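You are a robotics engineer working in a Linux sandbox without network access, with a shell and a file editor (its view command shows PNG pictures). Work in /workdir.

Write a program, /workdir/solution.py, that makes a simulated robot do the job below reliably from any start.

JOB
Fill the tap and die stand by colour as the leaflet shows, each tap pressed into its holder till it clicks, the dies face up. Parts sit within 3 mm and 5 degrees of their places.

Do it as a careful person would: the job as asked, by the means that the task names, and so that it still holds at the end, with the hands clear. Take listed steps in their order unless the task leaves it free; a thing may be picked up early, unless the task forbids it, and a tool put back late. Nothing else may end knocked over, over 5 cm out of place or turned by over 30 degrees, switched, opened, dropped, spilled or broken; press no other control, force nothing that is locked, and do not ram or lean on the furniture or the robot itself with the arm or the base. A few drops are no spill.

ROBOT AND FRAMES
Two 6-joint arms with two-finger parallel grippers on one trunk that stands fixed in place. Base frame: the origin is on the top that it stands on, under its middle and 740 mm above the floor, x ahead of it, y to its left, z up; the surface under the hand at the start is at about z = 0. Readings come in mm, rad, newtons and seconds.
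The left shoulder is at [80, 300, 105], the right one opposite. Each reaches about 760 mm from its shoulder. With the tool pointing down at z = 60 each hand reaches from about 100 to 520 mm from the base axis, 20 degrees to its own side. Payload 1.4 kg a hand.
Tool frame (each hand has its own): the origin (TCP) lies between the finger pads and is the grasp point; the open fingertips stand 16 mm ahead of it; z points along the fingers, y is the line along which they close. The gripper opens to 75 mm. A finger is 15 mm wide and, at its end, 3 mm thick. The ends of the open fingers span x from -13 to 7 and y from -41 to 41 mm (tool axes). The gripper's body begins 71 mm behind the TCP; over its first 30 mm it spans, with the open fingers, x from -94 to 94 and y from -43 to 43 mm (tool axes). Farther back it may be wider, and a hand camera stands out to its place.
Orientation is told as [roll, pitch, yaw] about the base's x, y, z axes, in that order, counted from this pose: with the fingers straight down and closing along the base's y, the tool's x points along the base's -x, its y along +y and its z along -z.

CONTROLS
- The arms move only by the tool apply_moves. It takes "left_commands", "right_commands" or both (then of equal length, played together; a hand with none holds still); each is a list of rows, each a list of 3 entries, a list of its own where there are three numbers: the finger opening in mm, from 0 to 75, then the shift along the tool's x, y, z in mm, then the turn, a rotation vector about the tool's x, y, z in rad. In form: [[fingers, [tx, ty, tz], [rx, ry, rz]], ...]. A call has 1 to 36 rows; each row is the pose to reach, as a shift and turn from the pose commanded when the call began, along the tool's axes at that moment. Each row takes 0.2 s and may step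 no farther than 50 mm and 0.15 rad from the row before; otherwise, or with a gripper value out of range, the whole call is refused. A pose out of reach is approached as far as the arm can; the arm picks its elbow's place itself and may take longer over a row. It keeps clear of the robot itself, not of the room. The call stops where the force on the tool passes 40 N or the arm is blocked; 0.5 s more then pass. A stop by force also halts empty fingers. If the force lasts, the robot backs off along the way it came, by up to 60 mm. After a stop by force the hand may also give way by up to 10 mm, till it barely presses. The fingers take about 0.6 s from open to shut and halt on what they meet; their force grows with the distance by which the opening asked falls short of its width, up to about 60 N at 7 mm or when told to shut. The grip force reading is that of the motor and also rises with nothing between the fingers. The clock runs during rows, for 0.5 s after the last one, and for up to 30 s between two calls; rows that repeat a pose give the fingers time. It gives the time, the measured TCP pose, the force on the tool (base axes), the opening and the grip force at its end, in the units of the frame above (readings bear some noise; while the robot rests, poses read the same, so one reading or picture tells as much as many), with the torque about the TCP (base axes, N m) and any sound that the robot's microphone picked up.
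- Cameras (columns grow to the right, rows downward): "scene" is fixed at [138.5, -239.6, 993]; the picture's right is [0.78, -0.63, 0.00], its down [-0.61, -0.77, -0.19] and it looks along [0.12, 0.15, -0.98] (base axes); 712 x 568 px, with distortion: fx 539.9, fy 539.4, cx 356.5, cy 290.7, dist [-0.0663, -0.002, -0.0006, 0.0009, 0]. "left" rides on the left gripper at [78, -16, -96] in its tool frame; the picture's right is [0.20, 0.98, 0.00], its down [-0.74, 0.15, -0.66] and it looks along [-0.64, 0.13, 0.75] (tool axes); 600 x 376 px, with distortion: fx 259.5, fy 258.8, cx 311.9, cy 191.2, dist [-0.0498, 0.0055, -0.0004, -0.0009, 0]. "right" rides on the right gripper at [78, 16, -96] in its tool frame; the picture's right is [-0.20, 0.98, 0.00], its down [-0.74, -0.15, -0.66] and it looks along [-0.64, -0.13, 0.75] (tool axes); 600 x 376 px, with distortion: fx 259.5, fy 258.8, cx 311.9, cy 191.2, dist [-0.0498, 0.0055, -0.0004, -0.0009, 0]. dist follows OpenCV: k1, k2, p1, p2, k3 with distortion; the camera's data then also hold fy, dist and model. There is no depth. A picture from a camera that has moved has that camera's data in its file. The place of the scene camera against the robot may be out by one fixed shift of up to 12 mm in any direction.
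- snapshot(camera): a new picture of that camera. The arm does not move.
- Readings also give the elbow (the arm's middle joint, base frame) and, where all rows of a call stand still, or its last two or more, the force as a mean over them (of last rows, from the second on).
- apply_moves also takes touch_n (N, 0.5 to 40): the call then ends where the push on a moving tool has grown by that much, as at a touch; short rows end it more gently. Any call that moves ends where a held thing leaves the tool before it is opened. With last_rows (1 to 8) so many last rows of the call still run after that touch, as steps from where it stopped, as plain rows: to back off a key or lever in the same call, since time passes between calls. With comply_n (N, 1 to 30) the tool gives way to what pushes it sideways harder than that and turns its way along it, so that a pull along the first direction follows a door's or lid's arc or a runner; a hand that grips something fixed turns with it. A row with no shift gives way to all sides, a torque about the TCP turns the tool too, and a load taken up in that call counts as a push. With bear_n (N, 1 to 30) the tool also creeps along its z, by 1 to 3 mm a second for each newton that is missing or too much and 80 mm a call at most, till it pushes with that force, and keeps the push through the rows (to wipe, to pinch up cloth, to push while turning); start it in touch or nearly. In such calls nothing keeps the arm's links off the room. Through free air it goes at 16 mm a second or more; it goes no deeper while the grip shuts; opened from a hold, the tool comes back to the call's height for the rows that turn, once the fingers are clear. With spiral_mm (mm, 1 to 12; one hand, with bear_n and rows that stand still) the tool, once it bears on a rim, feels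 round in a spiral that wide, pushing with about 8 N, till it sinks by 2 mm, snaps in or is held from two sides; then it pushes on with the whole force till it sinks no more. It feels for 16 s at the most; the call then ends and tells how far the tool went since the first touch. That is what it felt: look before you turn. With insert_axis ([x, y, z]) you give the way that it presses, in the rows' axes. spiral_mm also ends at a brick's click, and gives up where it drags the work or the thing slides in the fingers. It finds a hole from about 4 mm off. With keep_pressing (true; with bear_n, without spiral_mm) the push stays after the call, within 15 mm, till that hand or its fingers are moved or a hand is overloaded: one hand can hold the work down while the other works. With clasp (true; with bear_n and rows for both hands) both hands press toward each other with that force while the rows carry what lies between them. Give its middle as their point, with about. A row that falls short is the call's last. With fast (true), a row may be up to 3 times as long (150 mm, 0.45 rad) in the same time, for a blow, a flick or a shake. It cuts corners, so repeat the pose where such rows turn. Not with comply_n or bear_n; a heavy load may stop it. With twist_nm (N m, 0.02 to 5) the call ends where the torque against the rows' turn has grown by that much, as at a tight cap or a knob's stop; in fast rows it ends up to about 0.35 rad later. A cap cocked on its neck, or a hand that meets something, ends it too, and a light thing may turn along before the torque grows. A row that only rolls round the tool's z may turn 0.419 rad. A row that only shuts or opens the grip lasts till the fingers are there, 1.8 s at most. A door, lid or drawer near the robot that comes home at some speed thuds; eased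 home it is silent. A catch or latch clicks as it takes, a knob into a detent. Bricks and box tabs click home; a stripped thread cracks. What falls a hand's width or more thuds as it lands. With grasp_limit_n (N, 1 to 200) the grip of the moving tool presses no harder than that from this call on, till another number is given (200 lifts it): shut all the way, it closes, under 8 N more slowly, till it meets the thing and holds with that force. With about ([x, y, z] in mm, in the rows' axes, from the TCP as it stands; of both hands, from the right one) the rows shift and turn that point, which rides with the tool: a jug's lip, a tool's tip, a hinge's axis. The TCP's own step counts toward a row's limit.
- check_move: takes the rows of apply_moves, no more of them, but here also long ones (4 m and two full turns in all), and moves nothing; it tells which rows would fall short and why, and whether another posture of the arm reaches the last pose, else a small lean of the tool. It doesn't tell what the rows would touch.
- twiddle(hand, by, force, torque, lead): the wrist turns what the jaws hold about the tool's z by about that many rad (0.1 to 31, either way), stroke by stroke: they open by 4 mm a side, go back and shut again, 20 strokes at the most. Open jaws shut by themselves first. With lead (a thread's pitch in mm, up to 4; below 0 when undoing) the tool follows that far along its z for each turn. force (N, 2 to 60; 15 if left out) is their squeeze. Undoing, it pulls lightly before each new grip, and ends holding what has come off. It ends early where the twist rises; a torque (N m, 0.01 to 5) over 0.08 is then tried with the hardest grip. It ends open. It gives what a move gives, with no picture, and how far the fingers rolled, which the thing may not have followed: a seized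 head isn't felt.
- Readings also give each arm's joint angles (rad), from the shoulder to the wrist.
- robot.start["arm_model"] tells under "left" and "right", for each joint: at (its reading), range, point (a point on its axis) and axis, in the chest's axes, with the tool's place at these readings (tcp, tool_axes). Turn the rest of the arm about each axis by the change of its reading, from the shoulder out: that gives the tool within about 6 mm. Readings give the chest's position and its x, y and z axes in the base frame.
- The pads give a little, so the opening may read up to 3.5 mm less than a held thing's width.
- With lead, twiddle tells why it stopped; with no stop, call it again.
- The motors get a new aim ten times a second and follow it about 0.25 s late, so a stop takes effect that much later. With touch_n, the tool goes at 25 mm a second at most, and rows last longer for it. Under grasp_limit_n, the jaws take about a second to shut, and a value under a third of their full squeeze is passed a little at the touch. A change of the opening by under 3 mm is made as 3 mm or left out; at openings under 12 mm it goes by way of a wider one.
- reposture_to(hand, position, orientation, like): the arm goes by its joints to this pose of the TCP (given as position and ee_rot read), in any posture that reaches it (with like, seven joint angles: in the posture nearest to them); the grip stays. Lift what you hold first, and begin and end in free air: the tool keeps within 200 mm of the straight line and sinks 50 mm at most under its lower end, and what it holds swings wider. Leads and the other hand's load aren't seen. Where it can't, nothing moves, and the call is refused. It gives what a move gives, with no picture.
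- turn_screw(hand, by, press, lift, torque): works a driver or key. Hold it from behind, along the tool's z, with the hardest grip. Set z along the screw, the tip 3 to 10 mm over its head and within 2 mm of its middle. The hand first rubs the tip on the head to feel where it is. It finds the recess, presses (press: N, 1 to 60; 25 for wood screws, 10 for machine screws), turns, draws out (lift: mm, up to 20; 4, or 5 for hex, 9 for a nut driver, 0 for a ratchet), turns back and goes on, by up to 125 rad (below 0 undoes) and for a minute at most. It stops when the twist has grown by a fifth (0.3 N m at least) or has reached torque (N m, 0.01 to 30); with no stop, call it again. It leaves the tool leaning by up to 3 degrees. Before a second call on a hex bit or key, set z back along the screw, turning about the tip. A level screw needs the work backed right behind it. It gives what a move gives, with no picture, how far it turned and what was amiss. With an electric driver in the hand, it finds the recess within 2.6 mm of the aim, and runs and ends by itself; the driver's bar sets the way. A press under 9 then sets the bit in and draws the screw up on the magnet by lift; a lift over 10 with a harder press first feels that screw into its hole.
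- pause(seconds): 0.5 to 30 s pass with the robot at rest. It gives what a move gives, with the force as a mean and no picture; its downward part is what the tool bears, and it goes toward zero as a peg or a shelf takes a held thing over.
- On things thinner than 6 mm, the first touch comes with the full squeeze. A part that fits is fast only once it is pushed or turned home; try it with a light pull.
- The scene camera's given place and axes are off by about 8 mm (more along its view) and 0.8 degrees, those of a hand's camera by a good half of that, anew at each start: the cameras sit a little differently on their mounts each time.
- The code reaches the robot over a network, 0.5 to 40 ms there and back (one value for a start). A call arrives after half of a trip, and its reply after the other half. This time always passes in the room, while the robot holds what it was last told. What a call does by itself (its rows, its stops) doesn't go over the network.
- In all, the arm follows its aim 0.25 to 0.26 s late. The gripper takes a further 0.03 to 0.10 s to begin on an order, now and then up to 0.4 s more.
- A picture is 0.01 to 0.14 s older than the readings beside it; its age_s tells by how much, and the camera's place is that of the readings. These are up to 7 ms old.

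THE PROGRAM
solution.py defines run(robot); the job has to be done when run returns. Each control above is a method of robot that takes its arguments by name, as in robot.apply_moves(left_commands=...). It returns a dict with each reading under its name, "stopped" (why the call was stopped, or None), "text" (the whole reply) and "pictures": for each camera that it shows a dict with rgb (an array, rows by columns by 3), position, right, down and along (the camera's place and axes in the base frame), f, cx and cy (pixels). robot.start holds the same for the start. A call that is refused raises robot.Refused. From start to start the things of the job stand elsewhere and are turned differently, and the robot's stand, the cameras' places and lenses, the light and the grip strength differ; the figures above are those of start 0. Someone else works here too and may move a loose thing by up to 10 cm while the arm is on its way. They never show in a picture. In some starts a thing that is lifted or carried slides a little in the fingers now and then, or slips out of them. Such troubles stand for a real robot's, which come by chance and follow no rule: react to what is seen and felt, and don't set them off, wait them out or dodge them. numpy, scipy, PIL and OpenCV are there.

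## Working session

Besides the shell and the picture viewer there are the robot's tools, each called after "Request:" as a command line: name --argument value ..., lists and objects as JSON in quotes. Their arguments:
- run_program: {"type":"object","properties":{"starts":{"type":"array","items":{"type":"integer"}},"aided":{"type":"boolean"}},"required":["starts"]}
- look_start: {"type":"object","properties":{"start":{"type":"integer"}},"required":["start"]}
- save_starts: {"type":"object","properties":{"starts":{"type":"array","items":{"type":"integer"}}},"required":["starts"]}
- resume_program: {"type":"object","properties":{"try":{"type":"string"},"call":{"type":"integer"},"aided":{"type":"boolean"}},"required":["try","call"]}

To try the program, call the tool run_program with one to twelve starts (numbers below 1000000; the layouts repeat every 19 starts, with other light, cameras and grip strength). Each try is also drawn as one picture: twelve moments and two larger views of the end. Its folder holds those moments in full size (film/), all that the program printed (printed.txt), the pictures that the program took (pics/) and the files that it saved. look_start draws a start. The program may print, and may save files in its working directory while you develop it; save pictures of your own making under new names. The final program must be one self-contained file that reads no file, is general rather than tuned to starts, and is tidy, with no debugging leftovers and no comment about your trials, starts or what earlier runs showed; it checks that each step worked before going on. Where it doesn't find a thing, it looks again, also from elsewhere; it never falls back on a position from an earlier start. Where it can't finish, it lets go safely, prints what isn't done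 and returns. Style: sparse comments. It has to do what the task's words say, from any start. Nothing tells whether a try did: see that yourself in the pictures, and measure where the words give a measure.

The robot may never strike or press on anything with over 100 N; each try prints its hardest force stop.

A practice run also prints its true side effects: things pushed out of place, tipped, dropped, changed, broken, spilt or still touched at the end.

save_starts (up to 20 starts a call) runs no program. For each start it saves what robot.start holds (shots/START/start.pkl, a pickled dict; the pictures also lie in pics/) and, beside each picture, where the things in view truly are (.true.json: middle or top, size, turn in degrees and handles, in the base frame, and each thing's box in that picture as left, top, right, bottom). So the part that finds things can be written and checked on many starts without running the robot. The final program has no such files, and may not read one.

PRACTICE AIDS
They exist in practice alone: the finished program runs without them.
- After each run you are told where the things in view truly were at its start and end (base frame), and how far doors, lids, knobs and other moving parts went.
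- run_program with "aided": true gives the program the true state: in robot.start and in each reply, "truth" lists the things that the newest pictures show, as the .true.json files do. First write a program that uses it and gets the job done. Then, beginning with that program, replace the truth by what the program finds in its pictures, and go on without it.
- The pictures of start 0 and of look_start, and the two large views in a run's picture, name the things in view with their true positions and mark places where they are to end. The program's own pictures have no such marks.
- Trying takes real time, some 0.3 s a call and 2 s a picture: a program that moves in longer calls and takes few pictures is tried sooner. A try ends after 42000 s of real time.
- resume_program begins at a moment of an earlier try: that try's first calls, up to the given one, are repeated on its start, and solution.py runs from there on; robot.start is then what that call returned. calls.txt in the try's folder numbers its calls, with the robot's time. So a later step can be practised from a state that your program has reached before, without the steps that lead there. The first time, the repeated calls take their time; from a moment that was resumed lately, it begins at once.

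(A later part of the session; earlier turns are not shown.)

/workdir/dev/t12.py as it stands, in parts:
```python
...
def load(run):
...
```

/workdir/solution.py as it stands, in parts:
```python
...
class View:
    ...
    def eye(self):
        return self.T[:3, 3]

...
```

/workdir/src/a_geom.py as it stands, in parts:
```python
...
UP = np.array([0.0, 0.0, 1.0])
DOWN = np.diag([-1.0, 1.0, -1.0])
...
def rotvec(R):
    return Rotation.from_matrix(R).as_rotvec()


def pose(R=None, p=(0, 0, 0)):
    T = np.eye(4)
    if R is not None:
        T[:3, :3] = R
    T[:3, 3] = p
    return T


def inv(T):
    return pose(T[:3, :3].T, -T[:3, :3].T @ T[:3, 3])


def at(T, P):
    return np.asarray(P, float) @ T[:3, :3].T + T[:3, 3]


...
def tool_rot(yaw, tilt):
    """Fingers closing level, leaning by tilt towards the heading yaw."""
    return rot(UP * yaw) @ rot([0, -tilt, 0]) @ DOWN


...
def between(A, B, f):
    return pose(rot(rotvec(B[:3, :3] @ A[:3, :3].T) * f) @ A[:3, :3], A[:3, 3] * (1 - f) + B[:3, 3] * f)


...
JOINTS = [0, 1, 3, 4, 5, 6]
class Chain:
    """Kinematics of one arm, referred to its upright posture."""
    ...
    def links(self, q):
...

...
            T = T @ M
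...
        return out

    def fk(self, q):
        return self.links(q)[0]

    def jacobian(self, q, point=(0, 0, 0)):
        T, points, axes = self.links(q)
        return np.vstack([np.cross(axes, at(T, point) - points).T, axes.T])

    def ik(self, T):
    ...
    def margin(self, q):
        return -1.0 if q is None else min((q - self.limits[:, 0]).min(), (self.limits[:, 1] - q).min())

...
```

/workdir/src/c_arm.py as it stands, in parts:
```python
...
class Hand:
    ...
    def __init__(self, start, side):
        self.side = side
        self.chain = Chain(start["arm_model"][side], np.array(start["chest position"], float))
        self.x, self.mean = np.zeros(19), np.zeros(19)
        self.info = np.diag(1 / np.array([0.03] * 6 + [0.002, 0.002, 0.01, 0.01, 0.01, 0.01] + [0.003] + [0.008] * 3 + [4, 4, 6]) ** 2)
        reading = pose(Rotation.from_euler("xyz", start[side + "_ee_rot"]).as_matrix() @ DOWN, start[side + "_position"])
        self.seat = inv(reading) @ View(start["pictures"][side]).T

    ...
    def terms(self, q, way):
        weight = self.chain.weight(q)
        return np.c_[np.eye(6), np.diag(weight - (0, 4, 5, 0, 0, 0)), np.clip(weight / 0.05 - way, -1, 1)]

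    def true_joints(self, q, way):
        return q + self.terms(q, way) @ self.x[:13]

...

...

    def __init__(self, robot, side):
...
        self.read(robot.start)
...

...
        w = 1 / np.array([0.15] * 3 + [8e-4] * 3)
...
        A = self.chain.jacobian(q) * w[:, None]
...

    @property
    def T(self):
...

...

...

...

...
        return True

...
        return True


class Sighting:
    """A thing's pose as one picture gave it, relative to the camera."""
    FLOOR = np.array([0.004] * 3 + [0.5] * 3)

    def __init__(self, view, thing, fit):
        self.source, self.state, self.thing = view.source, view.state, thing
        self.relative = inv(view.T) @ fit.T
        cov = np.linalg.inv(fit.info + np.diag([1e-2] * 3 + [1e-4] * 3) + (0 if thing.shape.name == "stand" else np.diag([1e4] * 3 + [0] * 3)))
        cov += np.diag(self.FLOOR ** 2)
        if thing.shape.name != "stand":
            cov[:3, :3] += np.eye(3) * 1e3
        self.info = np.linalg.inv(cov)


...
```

View /workdir/tmp/a.png

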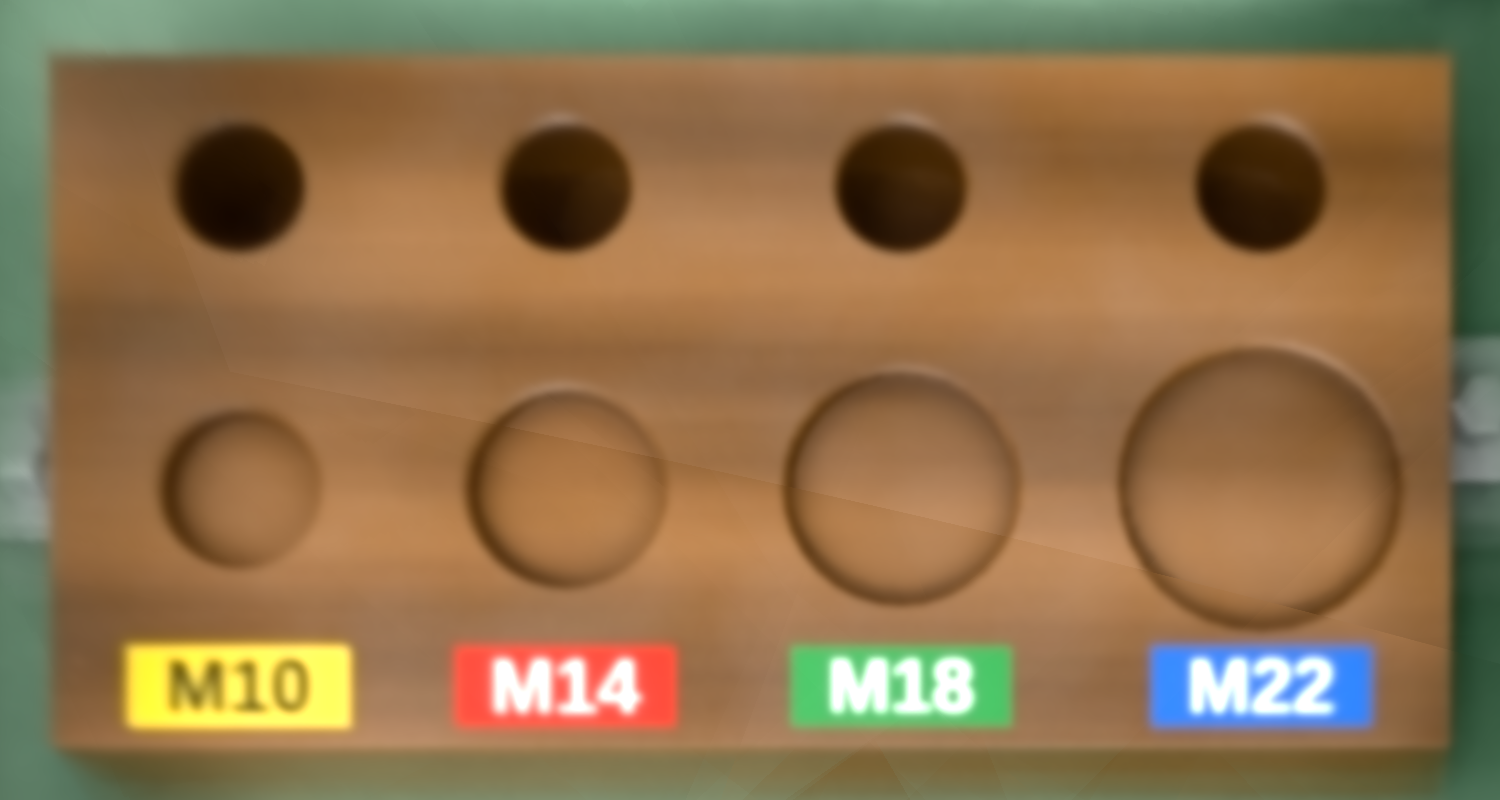

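View /workdir/tmp/b.png

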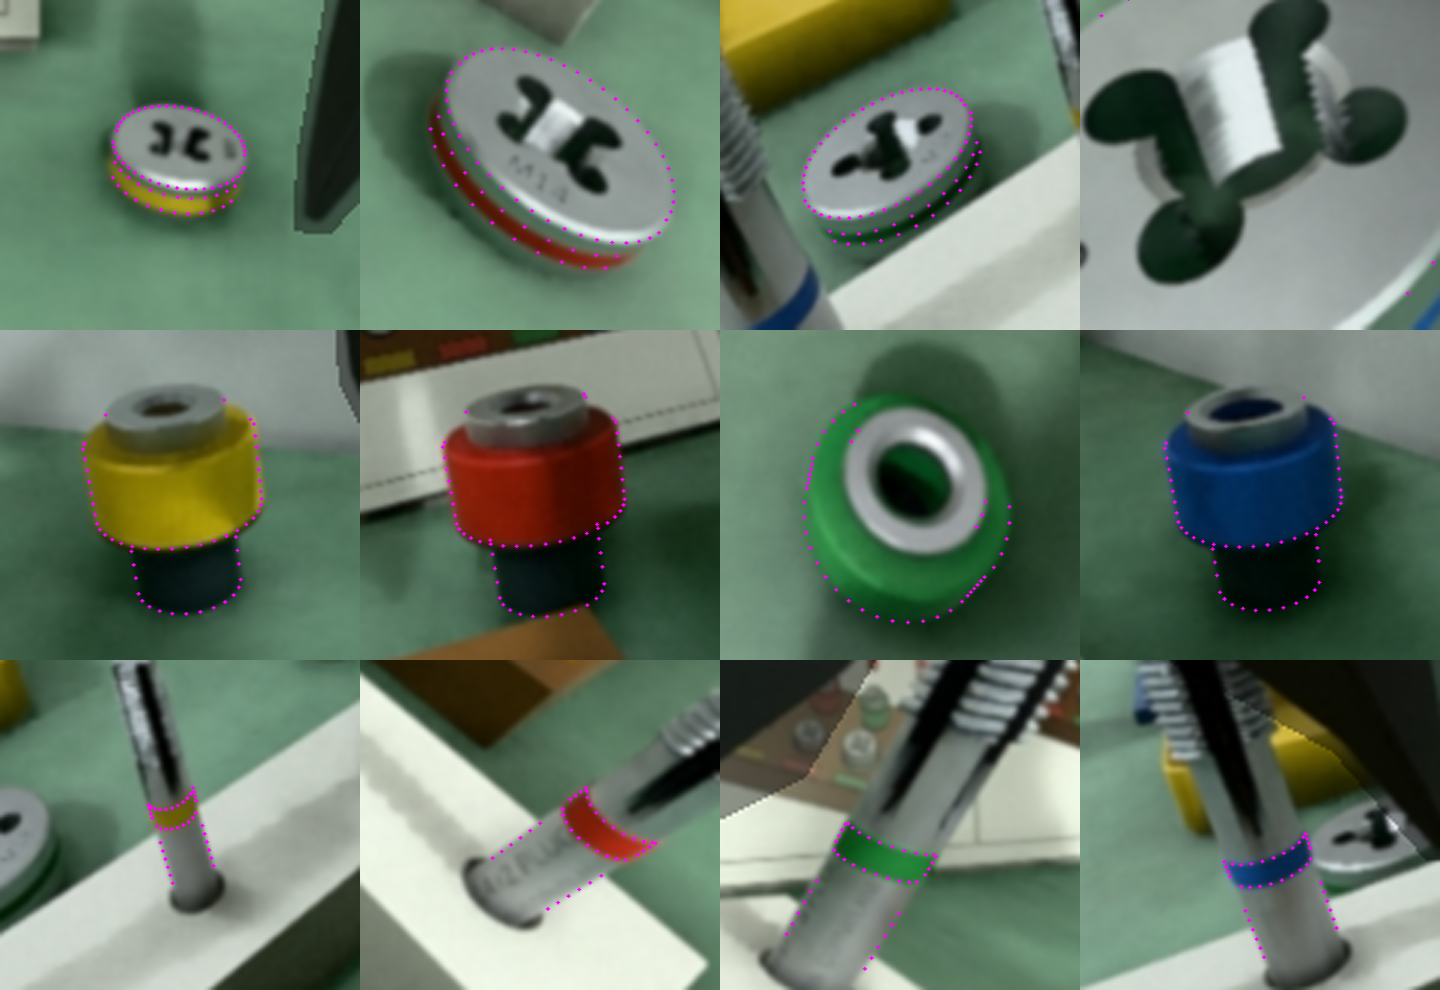

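```bash
cd /workdir && python3 - <<'E'
import re
s=open('src/a_geom.py').read()
s=s.replace('''    def fk(self, q):
''','''    def frames(self, Q):
        """Each link's displacement from the upright posture, for many postures at once."""
        T, out = np.eye(4), []
        for p, a, turn in zip(self.point, self.axis, (Q - self.zero).T):
            K, M = np.cross(np.eye(3), a), np.tile(np.eye(4), (len(Q), 1, 1))
            M[:, :3, :3] += np.sin(turn)[:, None, None] * K + (1 - np.cos(turn))[:, None, None] * (K @ K)
            M[:, :3, 3] = p - M[:, :3, :3] @ p
            T = T @ M
            out.append(T)
        return out

    def fk(self, q):
''')
open('src/a_geom.py','w').write(s)
s=open('src/c_arm.py').read()
s=s.replace('''class Sighting:''','''class Arm(Hand):
    """Moves one arm in joint space, leading each joint by its friction and by the load."""
    STIFFNESS = np.array([80, 80, 80, 10, 10, 10]) * 1e3

    def __init__(self, robot, side):
        super().__init__(robot.start, side)
        self.robot, self.opening, self.load = robot, 75.0, None
        self.stick, self.way = np.array([6, 13, 19, 16, 14, 19]) * 1e-3, np.zeros(6)
        self.read(robot.start)
        self.aim = self.q.copy()

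    def read(self, reply):
        q = np.array(reply[self.side + "_joint angles"])[JOINTS]
        T = self.chain.fk(q)
        R = Rotation.from_euler("xyz", reply[self.side + "_ee_rot"]).as_matrix() @ DOWN
        w = 1 / np.array([0.15] * 3 + [8e-4] * 3)
        miss = np.r_[reply[self.side + "_position"] - T[:3, 3], rotvec(R @ T[:3, :3].T)] * w
        A = self.chain.jacobian(q) * w[:, None]
        self.q = q + np.linalg.solve(A.T @ A + np.eye(6) / 7e-4 ** 2, A.T @ miss)
        self.gap, self.reply = reply[self.side + "_finger_gap"], reply

    @property
    def T(self):
        return self.chain.fk(self.true_joints(self.q, self.way))

    def readings_for(self, q):
        return q - self.terms(q, 0) @ self.x[:13]

    def spring(self, q, force, point):
        """The lead of the joints' aims that makes a point of the tool exert a force."""
        return self.chain.jacobian(q, point)[:3].T @ force / self.STIFFNESS

    def sag(self, q):
        return 0 if self.load is None else self.spring(q, UP * self.load[0], self.load[1])

    def send(self, aims, **options):
        limits = self.chain.limits
        aims = np.clip(aims, limits[:, 0] + 0.002, limits[:, 1] - 0.002)
        poses = [self.chain.fk(self.aim)]
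        for T in map(self.chain.fk, aims):
            last = poses[-1]
            n = int(max(np.linalg.norm(T[:3, 3] - last[:3, 3]) / 48, np.linalg.norm(rotvec(T[:3, :3] @ last[:3, :3].T)) / 0.14)) + 1
            poses += [between(last, T, (i + 1) / n) for i in range(n)]
        for i in range(0, len(poses) - 1, 36):
            steps = [inv(poses[i]) @ T for T in poses[i + 1:i + 37]]
            rows = [[self.opening, D[:3, 3].tolist(), rotvec(D[:3, :3]).tolist()] for D in steps]
            self.read(self.robot.apply_moves(**{self.side + "_commands": rows}, **options))
            if self.reply["stopped"] or "out of reach" in self.reply["text"]:
                self.aim = self.q + self.sag(self.q)
                return False
        self.aim = aims[-1]
        return True

    def follow(self, path):
        last = turn = self.q
        way, rub, aims = np.zeros(6), self.aim - self.q - self.sag(self.q), []
        for q in path:
            moving, sign = np.abs(q - last) > 3e-4, np.sign(q - last)
            turn = np.where(moving & (sign * way < 0), last, turn)
            way, rub = np.where(moving, sign, way), np.where(moving, sign * self.stick, rub)
            last = np.where(moving, q, last)
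            aims.append(last + rub + self.sag(q))
        if not self.send(aims + aims[-1:]):
            return False
        moved = (self.q - turn) * way > 4e-3
        surplus = (self.aim - self.q - self.sag(self.q) - way * self.stick) * moved
        self.way = np.where(moved, way, self.way)
        self.aim = self.aim - 0.35 * surplus
        self.stick = self.stick + 0.1 * np.clip(surplus * way, -0.01, 0.01)
        self.surplus = surplus
        return True


class Sighting:''')
open('src/c_arm.py','w').write(s)
E
cat > dev/e4.py <<'E'

import pickle,time
def P(x,y,z,yaw,tilt): return pose(tool_rot(np.radians(yaw),np.radians(tilt)),(x,y,z))
def goq(a,q):
    n=int(np.abs(q-a.q).max()/0.09)+3; f=np.arange(1,n+1)/n; f=1-(1-f)**1.6
    ok=a.follow([a.q+(q-a.q)*x for x in f])
    if not ok: print(a.reply['text'][:300])
def run(robot):
    np.set_printoptions(precision=1,suppress=True,linewidth=200)
    a=Arm(robot,'right'); rng=np.random.default_rng(0); out={}
    for i in range(14):
        q=a.chain.ik(P(rng.uniform(270,380),rng.uniform(-300,-180),rng.uniform(90,130),rng.uniform(-10,40),rng.uniform(10,30)))
        goq(a,q); print('err',(a.q-q)*1e3,'stick',a.stick*1e3)
    for j in (0,1,2,3,4,5):
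        for s in (1,-1):
            L=[]; q0=a.q.copy(); aim=a.aim.copy(); aim[j]=a.q[j]+s*a.stick[j]*.5
            for k in range(12):
                aim[j]+=s*(.001 if j==0 else .002); a.send([aim.copy()]); L.append((a.q[j]-q0[j])*1e3*s)
            print(j,s,np.array(L),'others',np.abs(np.delete(a.q-q0,j)).max().round(4),'lag',((a.aim-a.q)[j]*1e3).round(1))
    goq(a,a.chain.ik(P(280,-300,120,0,10)))
    C=a.chain.fk(a.aim); res=[]
    while len(res)<(260 if robot.start['right_position'][0]>0 else 0):
        r,h=rng.uniform(70,200),rng.uniform(-1.2,1.2)
        T=P(60+r*np.cos(h),-300+r*np.sin(h),rng.uniform(25,130),np.degrees(h)+rng.uniform(-110,110),rng.uniform(-35,35))
        q=a.chain.ik(T)
        if a.chain.margin(q)<.03: continue
        rows=[]
        for f in (.25,.5,.75,1):
            D=inv(C)@a.chain.fk(a.aim+(q-a.aim)*f); rows.append([60,D[:3,3].tolist(),rotvec(D[:3,:3]).tolist()])
        t=robot.check_move(right_commands=rows)
        res.append((q,a.aim.copy(),t['text'] if isinstance(t,dict) else t))
    print(t)
    pickle.dump(res,open('check.pkl','wb'))
E
cat > dev/mk.sh <<'E'
#!/bin/sh
cd /workdir; cat src/[a-z]_*.py "$@" > solution.py; python3 -c "import ast;ast.parse(open('solution.py').read())"; wc -l solution.py
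E
chmod +x dev/mk.sh; dev/mk.sh dev/e4.py
```

```text
718 solution.py
```

Request:
run_program --starts '[7]'

```text
start 7: the program ran to its end; ended at 142 s after 419 calls; force stops 0; side effects: none; picture: runs/008_start7/film.png
truly, at the start (base frame, mm): yellow tap holder middle [323.0, -386.0, 23.0], turned -74.0 degrees; yellow banded die middle [341.0, 188.0, 6.0], turned -76.0 degrees; red tap holder middle [399.0, -154.0, 23.0], turned 154.0 degrees; red banded die middle [267.0, 127.0, 7.0], turned 98.0 degrees; green tap holder middle [183.0, -362.0, 23.0], turned 143.0 degrees; green banded die middle [447.0, 117.0, 9.0], turned -125.0 degrees; blue tap holder middle [372.0, -238.0, 23.0], turned -161.0 degrees; blue banded die middle [8.0, 100.0, 11.0], turned 53.0 degrees; yellow ringed tap middle [302.0, 56.0, 49.0], turned -90.0 degrees; red ringed tap middle [172.0, 56.0, 54.0], turned -90.0 degrees; green ringed tap middle [367.0, 56.0, 61.0], turned -90.0 degrees; blue ringed tap middle [237.0, 56.0, 64.0], turned -90.0 degrees; knurled nut middle [257.0, 388.0, 86.0], turned -90.0 degrees; scrap tray middle [257.0, 261.0, 15.0], turned -90.0 degrees; die head leaflet middle [566.0, 378.0, 133.0], turned -90.0 degrees; tap set leaflet middle [566.0, -183.0, 133.0], turned -89.0 degrees
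truly, at the end (base frame, mm): yellow tap holder middle [323.0, -386.0, 23.0], turned -74.0 degrees; yellow banded die middle [341.0, 188.0, 6.0], turned -76.0 degrees; red tap holder middle [399.0, -154.0, 23.0], turned 154.0 degrees; red banded die middle [267.0, 127.0, 7.0], turned 98.0 degrees; green tap holder middle [183.0, -362.0, 23.0], turned 143.0 degrees; green banded die middle [447.0, 117.0, 9.0], turned -125.0 degrees; blue tap holder middle [372.0, -238.0, 23.0], turned -161.0 degrees; blue banded die middle [8.0, 100.0, 11.0], turned 53.0 degrees; yellow ringed tap middle [302.0, 56.0, 49.0], turned -90.0 degrees; red ringed tap middle [172.0, 56.0, 54.0], turned -90.0 degrees; green ringed tap middle [367.0, 56.0, 61.0], turned -90.0 degrees; blue ringed tap middle [237.0, 56.0, 64.0], turned -90.0 degrees; knurled nut middle [257.0, 388.0, 86.0], turned -90.0 degrees; scrap tray middle [257.0, 261.0, 15.0], turned -90.0 degrees; die head leaflet middle [566.0, 378.0, 133.0], turned -90.0 degrees; pipe guide middle [257.0, 433.0, 77.0], turned -90.0 degrees
err [-0.4  9.1 -2.3  8.3  0.   3.6] stick [ 6.  13.9 19.2 16.8 14.  18.6]
err [-0.9 -4.8  1.9 -0.5 -5.3 -9. ] stick [ 6.1 14.4 19.4 16.9 13.5 17.7]
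err [-0.2 -3.7  5.6 -2.8  0.7  4.5] stick [ 6.1 14.  20.  17.2 13.4 17.3]
err [0.6 4.2 0.2 3.6 0.5 1.3] stick [ 6.1 14.4 20.  16.8 13.3 17.2]
err [ 1.7 -4.6  5.7 -0.2  3.9  3.2] stick [ 6.2 14.  19.4 16.8 13.7 17.5]
err [-1.9  0.5 -1.8 -1.2  3.5  2.9] stick [ 6.4 13.9 19.2 16.7 13.4 17.2]
err [ 1.2  0.2 -2.6  4.4 -0.3 -0.7] stick [ 6.5 13.9 19.5 17.1 13.4 17.1]
err [-1.1  3.3 -1.  -3.9 -3.  -2.4] stick [ 6.7 14.2 19.4 17.5 13.1 16.9]
err [ 1.3 -3.1 -3.1  0.  -3.7 -0.9] stick [ 6.8 14.5 19.1 17.5 13.4 17. ]
err [ 1.1  1.1 -0.8  2.9  0.3  2.6] stick [ 6.9 14.5 19.1 17.8 13.4 16.7]
err [-1.5  0.6  1.5 -3.9 -0.1 -0.6] stick [ 6.8 14.5 19.3 18.2 13.4 16.8]
err [-5.2  3.3  6.4 -0.3 -0.9 -7.8] stick [ 7.3 14.8 18.7 18.2 13.3 16. ]
err [ 0.  -0.1 -0.2 -0.5  1.9 -3.3] stick [ 7.3 14.8 18.7 18.2 13.5 15.6]
err [-2.2 -5.5  0.3  2.2 -2.  -2.7] stick [ 7.  15.4 18.7 18.  13.7 15.9]
0 1 [4.9 4.7 5.2 5.7 5.7 6.8 7.  6.8 6.8 7.  8.3 8.3] others 0.0123 lag 7.2
0 -1 [4.6 4.8 5.2 5.2 5.2 6.5 6.7 6.9 6.9 6.9 6.9 6.9] others 0.0011 lag -8.6
1 1 [-0.   0.4  0.5  0.5  0.6  1.3  2.8  2.7  2.8 12.4 12.4 12.5] others 0.0023 lag 19.2
1 -1 [ 0.5  2.   2.   2.   2.1  1.9  2.   2.3  2.5  7.4 12.2 12.2] others 0.0054 lag -19.5
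2 1 [-0.2 -0.1  2.2  2.8  6.8 10.7 10.8 12.5 19.2 19.3 19.3 19.5] others 0.0059 lag 13.8
2 -1 [ 1.4  1.5  1.9  3.9  7.   9.   9.1 10.3 10.8 12.6 17.  17.8] others 0.0007 lag -15.5
3 1 [ 0.4  0.2  0.4  0.5  0.6  2.2 10.1 14.  14.5 14.4 14.4 17.6] others 0.0064 lag 15.4
3 -1 [-3.7 -3.7 -3.6 -1.1  1.5  4.2  5.5  7.5 14.2 17.8 18.  18. ] others 0.0029 lag -15.0
4 1 [ 0.   1.5  1.5  1.6  1.4  9.6  9.1  9.2  9.9  9.8 18.8 20.3] others 0.0066 lag 10.5
4 -1 [ 3.7  3.8  3.6  3.9  4.3  4.1  4.9  4.9 12.  16.  16.  16. ] others 0.0022 lag -14.9
5 1 [ 1.   0.9  0.7  6.6  7.2  7.2 13.3 13.7 13.8 18.9 18.9 20.4] others 0.0042 lag 11.6
5 -1 [ 1.1  1.8  1.8  1.8  3.2  6.7  6.5  6.4  6.4 10.  10.8 12.5] others 0.0014 lag -19.4
{'stopped': None, 'text': 'every row is in reach', 'every row is in reach': '', 'pictures': {}}
```

```bash
cd /workdir/dev && cat > t14.py <<'E'
from lib import *
import collections,re
R=pickle.load(open('../runs/008_start7/check.pkl','rb'))
print(collections.Counter(re.sub(r'[-\d.]+','#',t)[:170] for _,_,t in R).most_common(6))
st=pickle.load(open('../shots/7/start.pkl','rb')); c=Chain(st['arm_model']['right'],np.array([0,0,105.]))
print(c.point,c.axis,c.tool[:3,3],c.limits)
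rows=[]
for q,_,t in R:
    T,pts,ax=c.links(q); d={}
    def seg(p,a,b):
        f=np.clip((p-a)@(b-a)/((b-a)@(b-a)),0,1); return np.linalg.norm(p-a-f*(b-a))
    cam=at(T,(78,16,-96)); body=at(T,(-44,0,-100)); rad=lambda p:np.hypot(*(p[:2]-c.base))
    fr=min((at(T,(x,y,z)) for x in (5,-60,-90) for y in (-55,55) for z in (-60,-100)),key=rad)
    rows.append((not t.startswith('every'),rad(T[:3,3]),T[2,3],rad(cam),cam[2],seg(cam,pts[1],pts[2]),rad(fr),fr[2],seg(fr,pts[1],pts[2]),q[1],q[2]))
rows=np.array(rows,float); np.set_printoptions(precision=1)
print(rows[rows[:,0]>0].shape); b=rows[rows[:,0]>0]; print(b[np.argsort(-b[:,3])][:40:2])
g=rows[rows[:,0]==0]; print('ok'); print(g[np.argsort(g[:,3])][:10]); print(g[np.argsort(g[:,6])][:8])
E
python3 t14.py
```

```text
[('every row is in reach', 183), ("right hand would fall short: row # (row #: the arm would meet the robot's body; short by # mm and # rad; no clear posture reaches the last pose from here; it does with th", 27), ("right hand would fall short: row # (row #: the arm would meet the robot's body; short by # mm and # rad; no clear posture reaches the last pose from here)", 23), ("right hand would fall short: row #, # (row #: the arm would meet the robot's body; short by # mm and # rad; no clear posture reaches the last pose from here)", 14), ("right hand would fall short: row #, # (row #: the arm would meet the robot's body; short by # mm and # rad; no clear posture reaches the last pose from here; it does with", 11), ("right hand would fall short: row #, #, # (row #: the arm would meet the robot's body; short by # mm and # rad; no clear posture reaches the last pose from here)", 2)]
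[[  60.   -300.     64.1 ]
 [  80.   -300.    105.  ]
 [  79.95 -300.    368.97]
 [  19.89 -300.    614.02]
 [ -19.61 -300.    688.05]
 [  19.86 -300.    723.34]] [[ 0.  0.  1.]
 [ 0.  1.  0.]
 [ 0.  1.  0.]
 [ 0.  1.  0.]
 [ 1. -0.  0.]
 [-0.  0.  1.]] [  63.91 -300.    854.33] [[-2.58  3.02]
 [-1.54  2.06]
 [ 0.03  3.05]
 [-1.54  1.54]
 [ 0.03  3.11]
 [-2.06  2.06]]
(77, 11)
[[  1.  108.5  39.9 157.1 141.9 150.9  56.5 140.   54.5  -0.7   2.6]
 [  1.  156.7  51.3 147.4 174.2 142.9  93.6 138.5  80.9  -0.2   2.5]
 [  1.  114.9  58.1 143.8 109.  127.5  53.4 109.5  33.9  -0.7   2.5]
 [  1.   96.4  34.9 137.9 145.4 136.8  39.  133.6  36.5  -0.6   2.7]
 [  1.   97.3  77.1 132.2 127.1 118.6  35.9 128.3  27.6  -0.8   2.5]
 [  1.   91.4  62.2 129.6 130.1 119.8  44.1 175.7  64.3  -0.7   2.5]
 [  1.   95.9  78.7 124.9 143.  118.7  33.4 171.2  56.   -0.8   2.5]
 [  1.  101.5  48.6 122.6 161.4 122.5  51.4 107.9  32.9  -0.4   2.5]
 [  1.   97.9 108.3 116.7 217.6 132.6  49.8 168.1  56.2  -0.5   2.3]
 [  1.   96.9  26.4 115.4 145.6 110.6  49.7  83.3  37.9  -0.2   2.6]
 [  1.  112.1  41.  108.4 121.6 100.1  56.6 138.5  49.7  -0.6   2.6]
 [  1.   97.5  38.1 104.9 142.6 104.5  42.6  98.2  28.   -0.6   2.6]
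 [  1.   76.3  26.1  94.4 149.2  91.1  26.9  79.   27.7  -0.2   2.7]
 [  1.   76.7  33.6  91.3 154.2  87.8  44.1  89.7  28.6  -0.2   2.6]
 [  1.  103.3  83.8  82.2 185.1  91.1  57.8 144.   52.2  -0.5   2.4]
 [  1.  102.1  43.5  77.1 163.9  56.3 132.1  99.7 114.1   0.    2.3]
 [  1.  108.5  62.3  72.6 148.9  74.1  59.1 161.1  64.4  -0.6   2.5]
 [  1.   86.8 116.3  71.3 213.8  91.   63.6 176.3  75.1  -0.6   2.3]
 [  1.   72.3  45.   69.1 166.1  69.   15.9 100.5  12.5  -0.4   2.6]
 [  1.   93.   31.5  66.9 153.2  51.2  86.3  86.5  69.3   0.    2.4]]
ok
[[  0.   91.7 120.5   5.8 208.6  48.   81.9 219.5 115.7  -0.6   2.3]
 [  0.  135.5 120.9  36.8 174.   59.9  97.2 209.  129.   -0.8   2.3]
 [  0.   92.2 104.   37.5 191.   56.5  81.2 202.8 107.1  -0.7   2.3]
 [  0.  113.4 116.2  42.8 166.7  60.3  66.9 203.2 105.8  -0.9   2.4]
 [  0.   85.2 109.6  43.1 160.9  49.1  52.2 196.9  93.2  -1.    2.4]
 [  0.  119.8 128.4  49.  184.4  73.8  73.4 217.7 117.4  -0.8   2.3]
 [  0.  123.5 115.2  59.7 221.7  69.  132.4 175.3 127.7  -0.3   2.1]
 [  0.  101.5 113.1  60.7 172.9  76.6  51.7 204.   93.7  -0.9   2.4]
 [  0.  106.7  68.7  61.7 153.3  65.1  78.7 167.1  85.   -0.6   2.5]
 [  0.  114.5 123.1  63.9 230.4  80.   93.8 183.1  95.6  -0.3   2.2]]
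[[  0.  115.  128.7  71.9 175.9  88.   39.4 214.2  90.4  -0.8   2.3]
 [  0.  101.5 113.1  60.7 172.9  76.6  51.7 204.   93.7  -0.9   2.4]
 [  0.   85.2 109.6  43.1 160.9  49.1  52.2 196.9  93.2  -1.    2.4]
 [  0.  110.1 115.5 115.3 210.5 134.3  54.7 215.5  90.1  -0.6   2.3]
 [  0.  119.5  76.2 168.4 141.1 156.2  60.9 152.7  60.9  -0.6   2.4]
 [  0.  102.2 104.4  83.3 224.6  90.1  63.7 160.8  57.3  -0.3   2.3]
 [  0.  111.5  98.5 127.6 221.1 129.5  66.  152.2  55.6  -0.2   2.3]
 [  0.  113.4 116.2  42.8 166.7  60.3  66.9 203.2 105.8  -0.9   2.4]]
```

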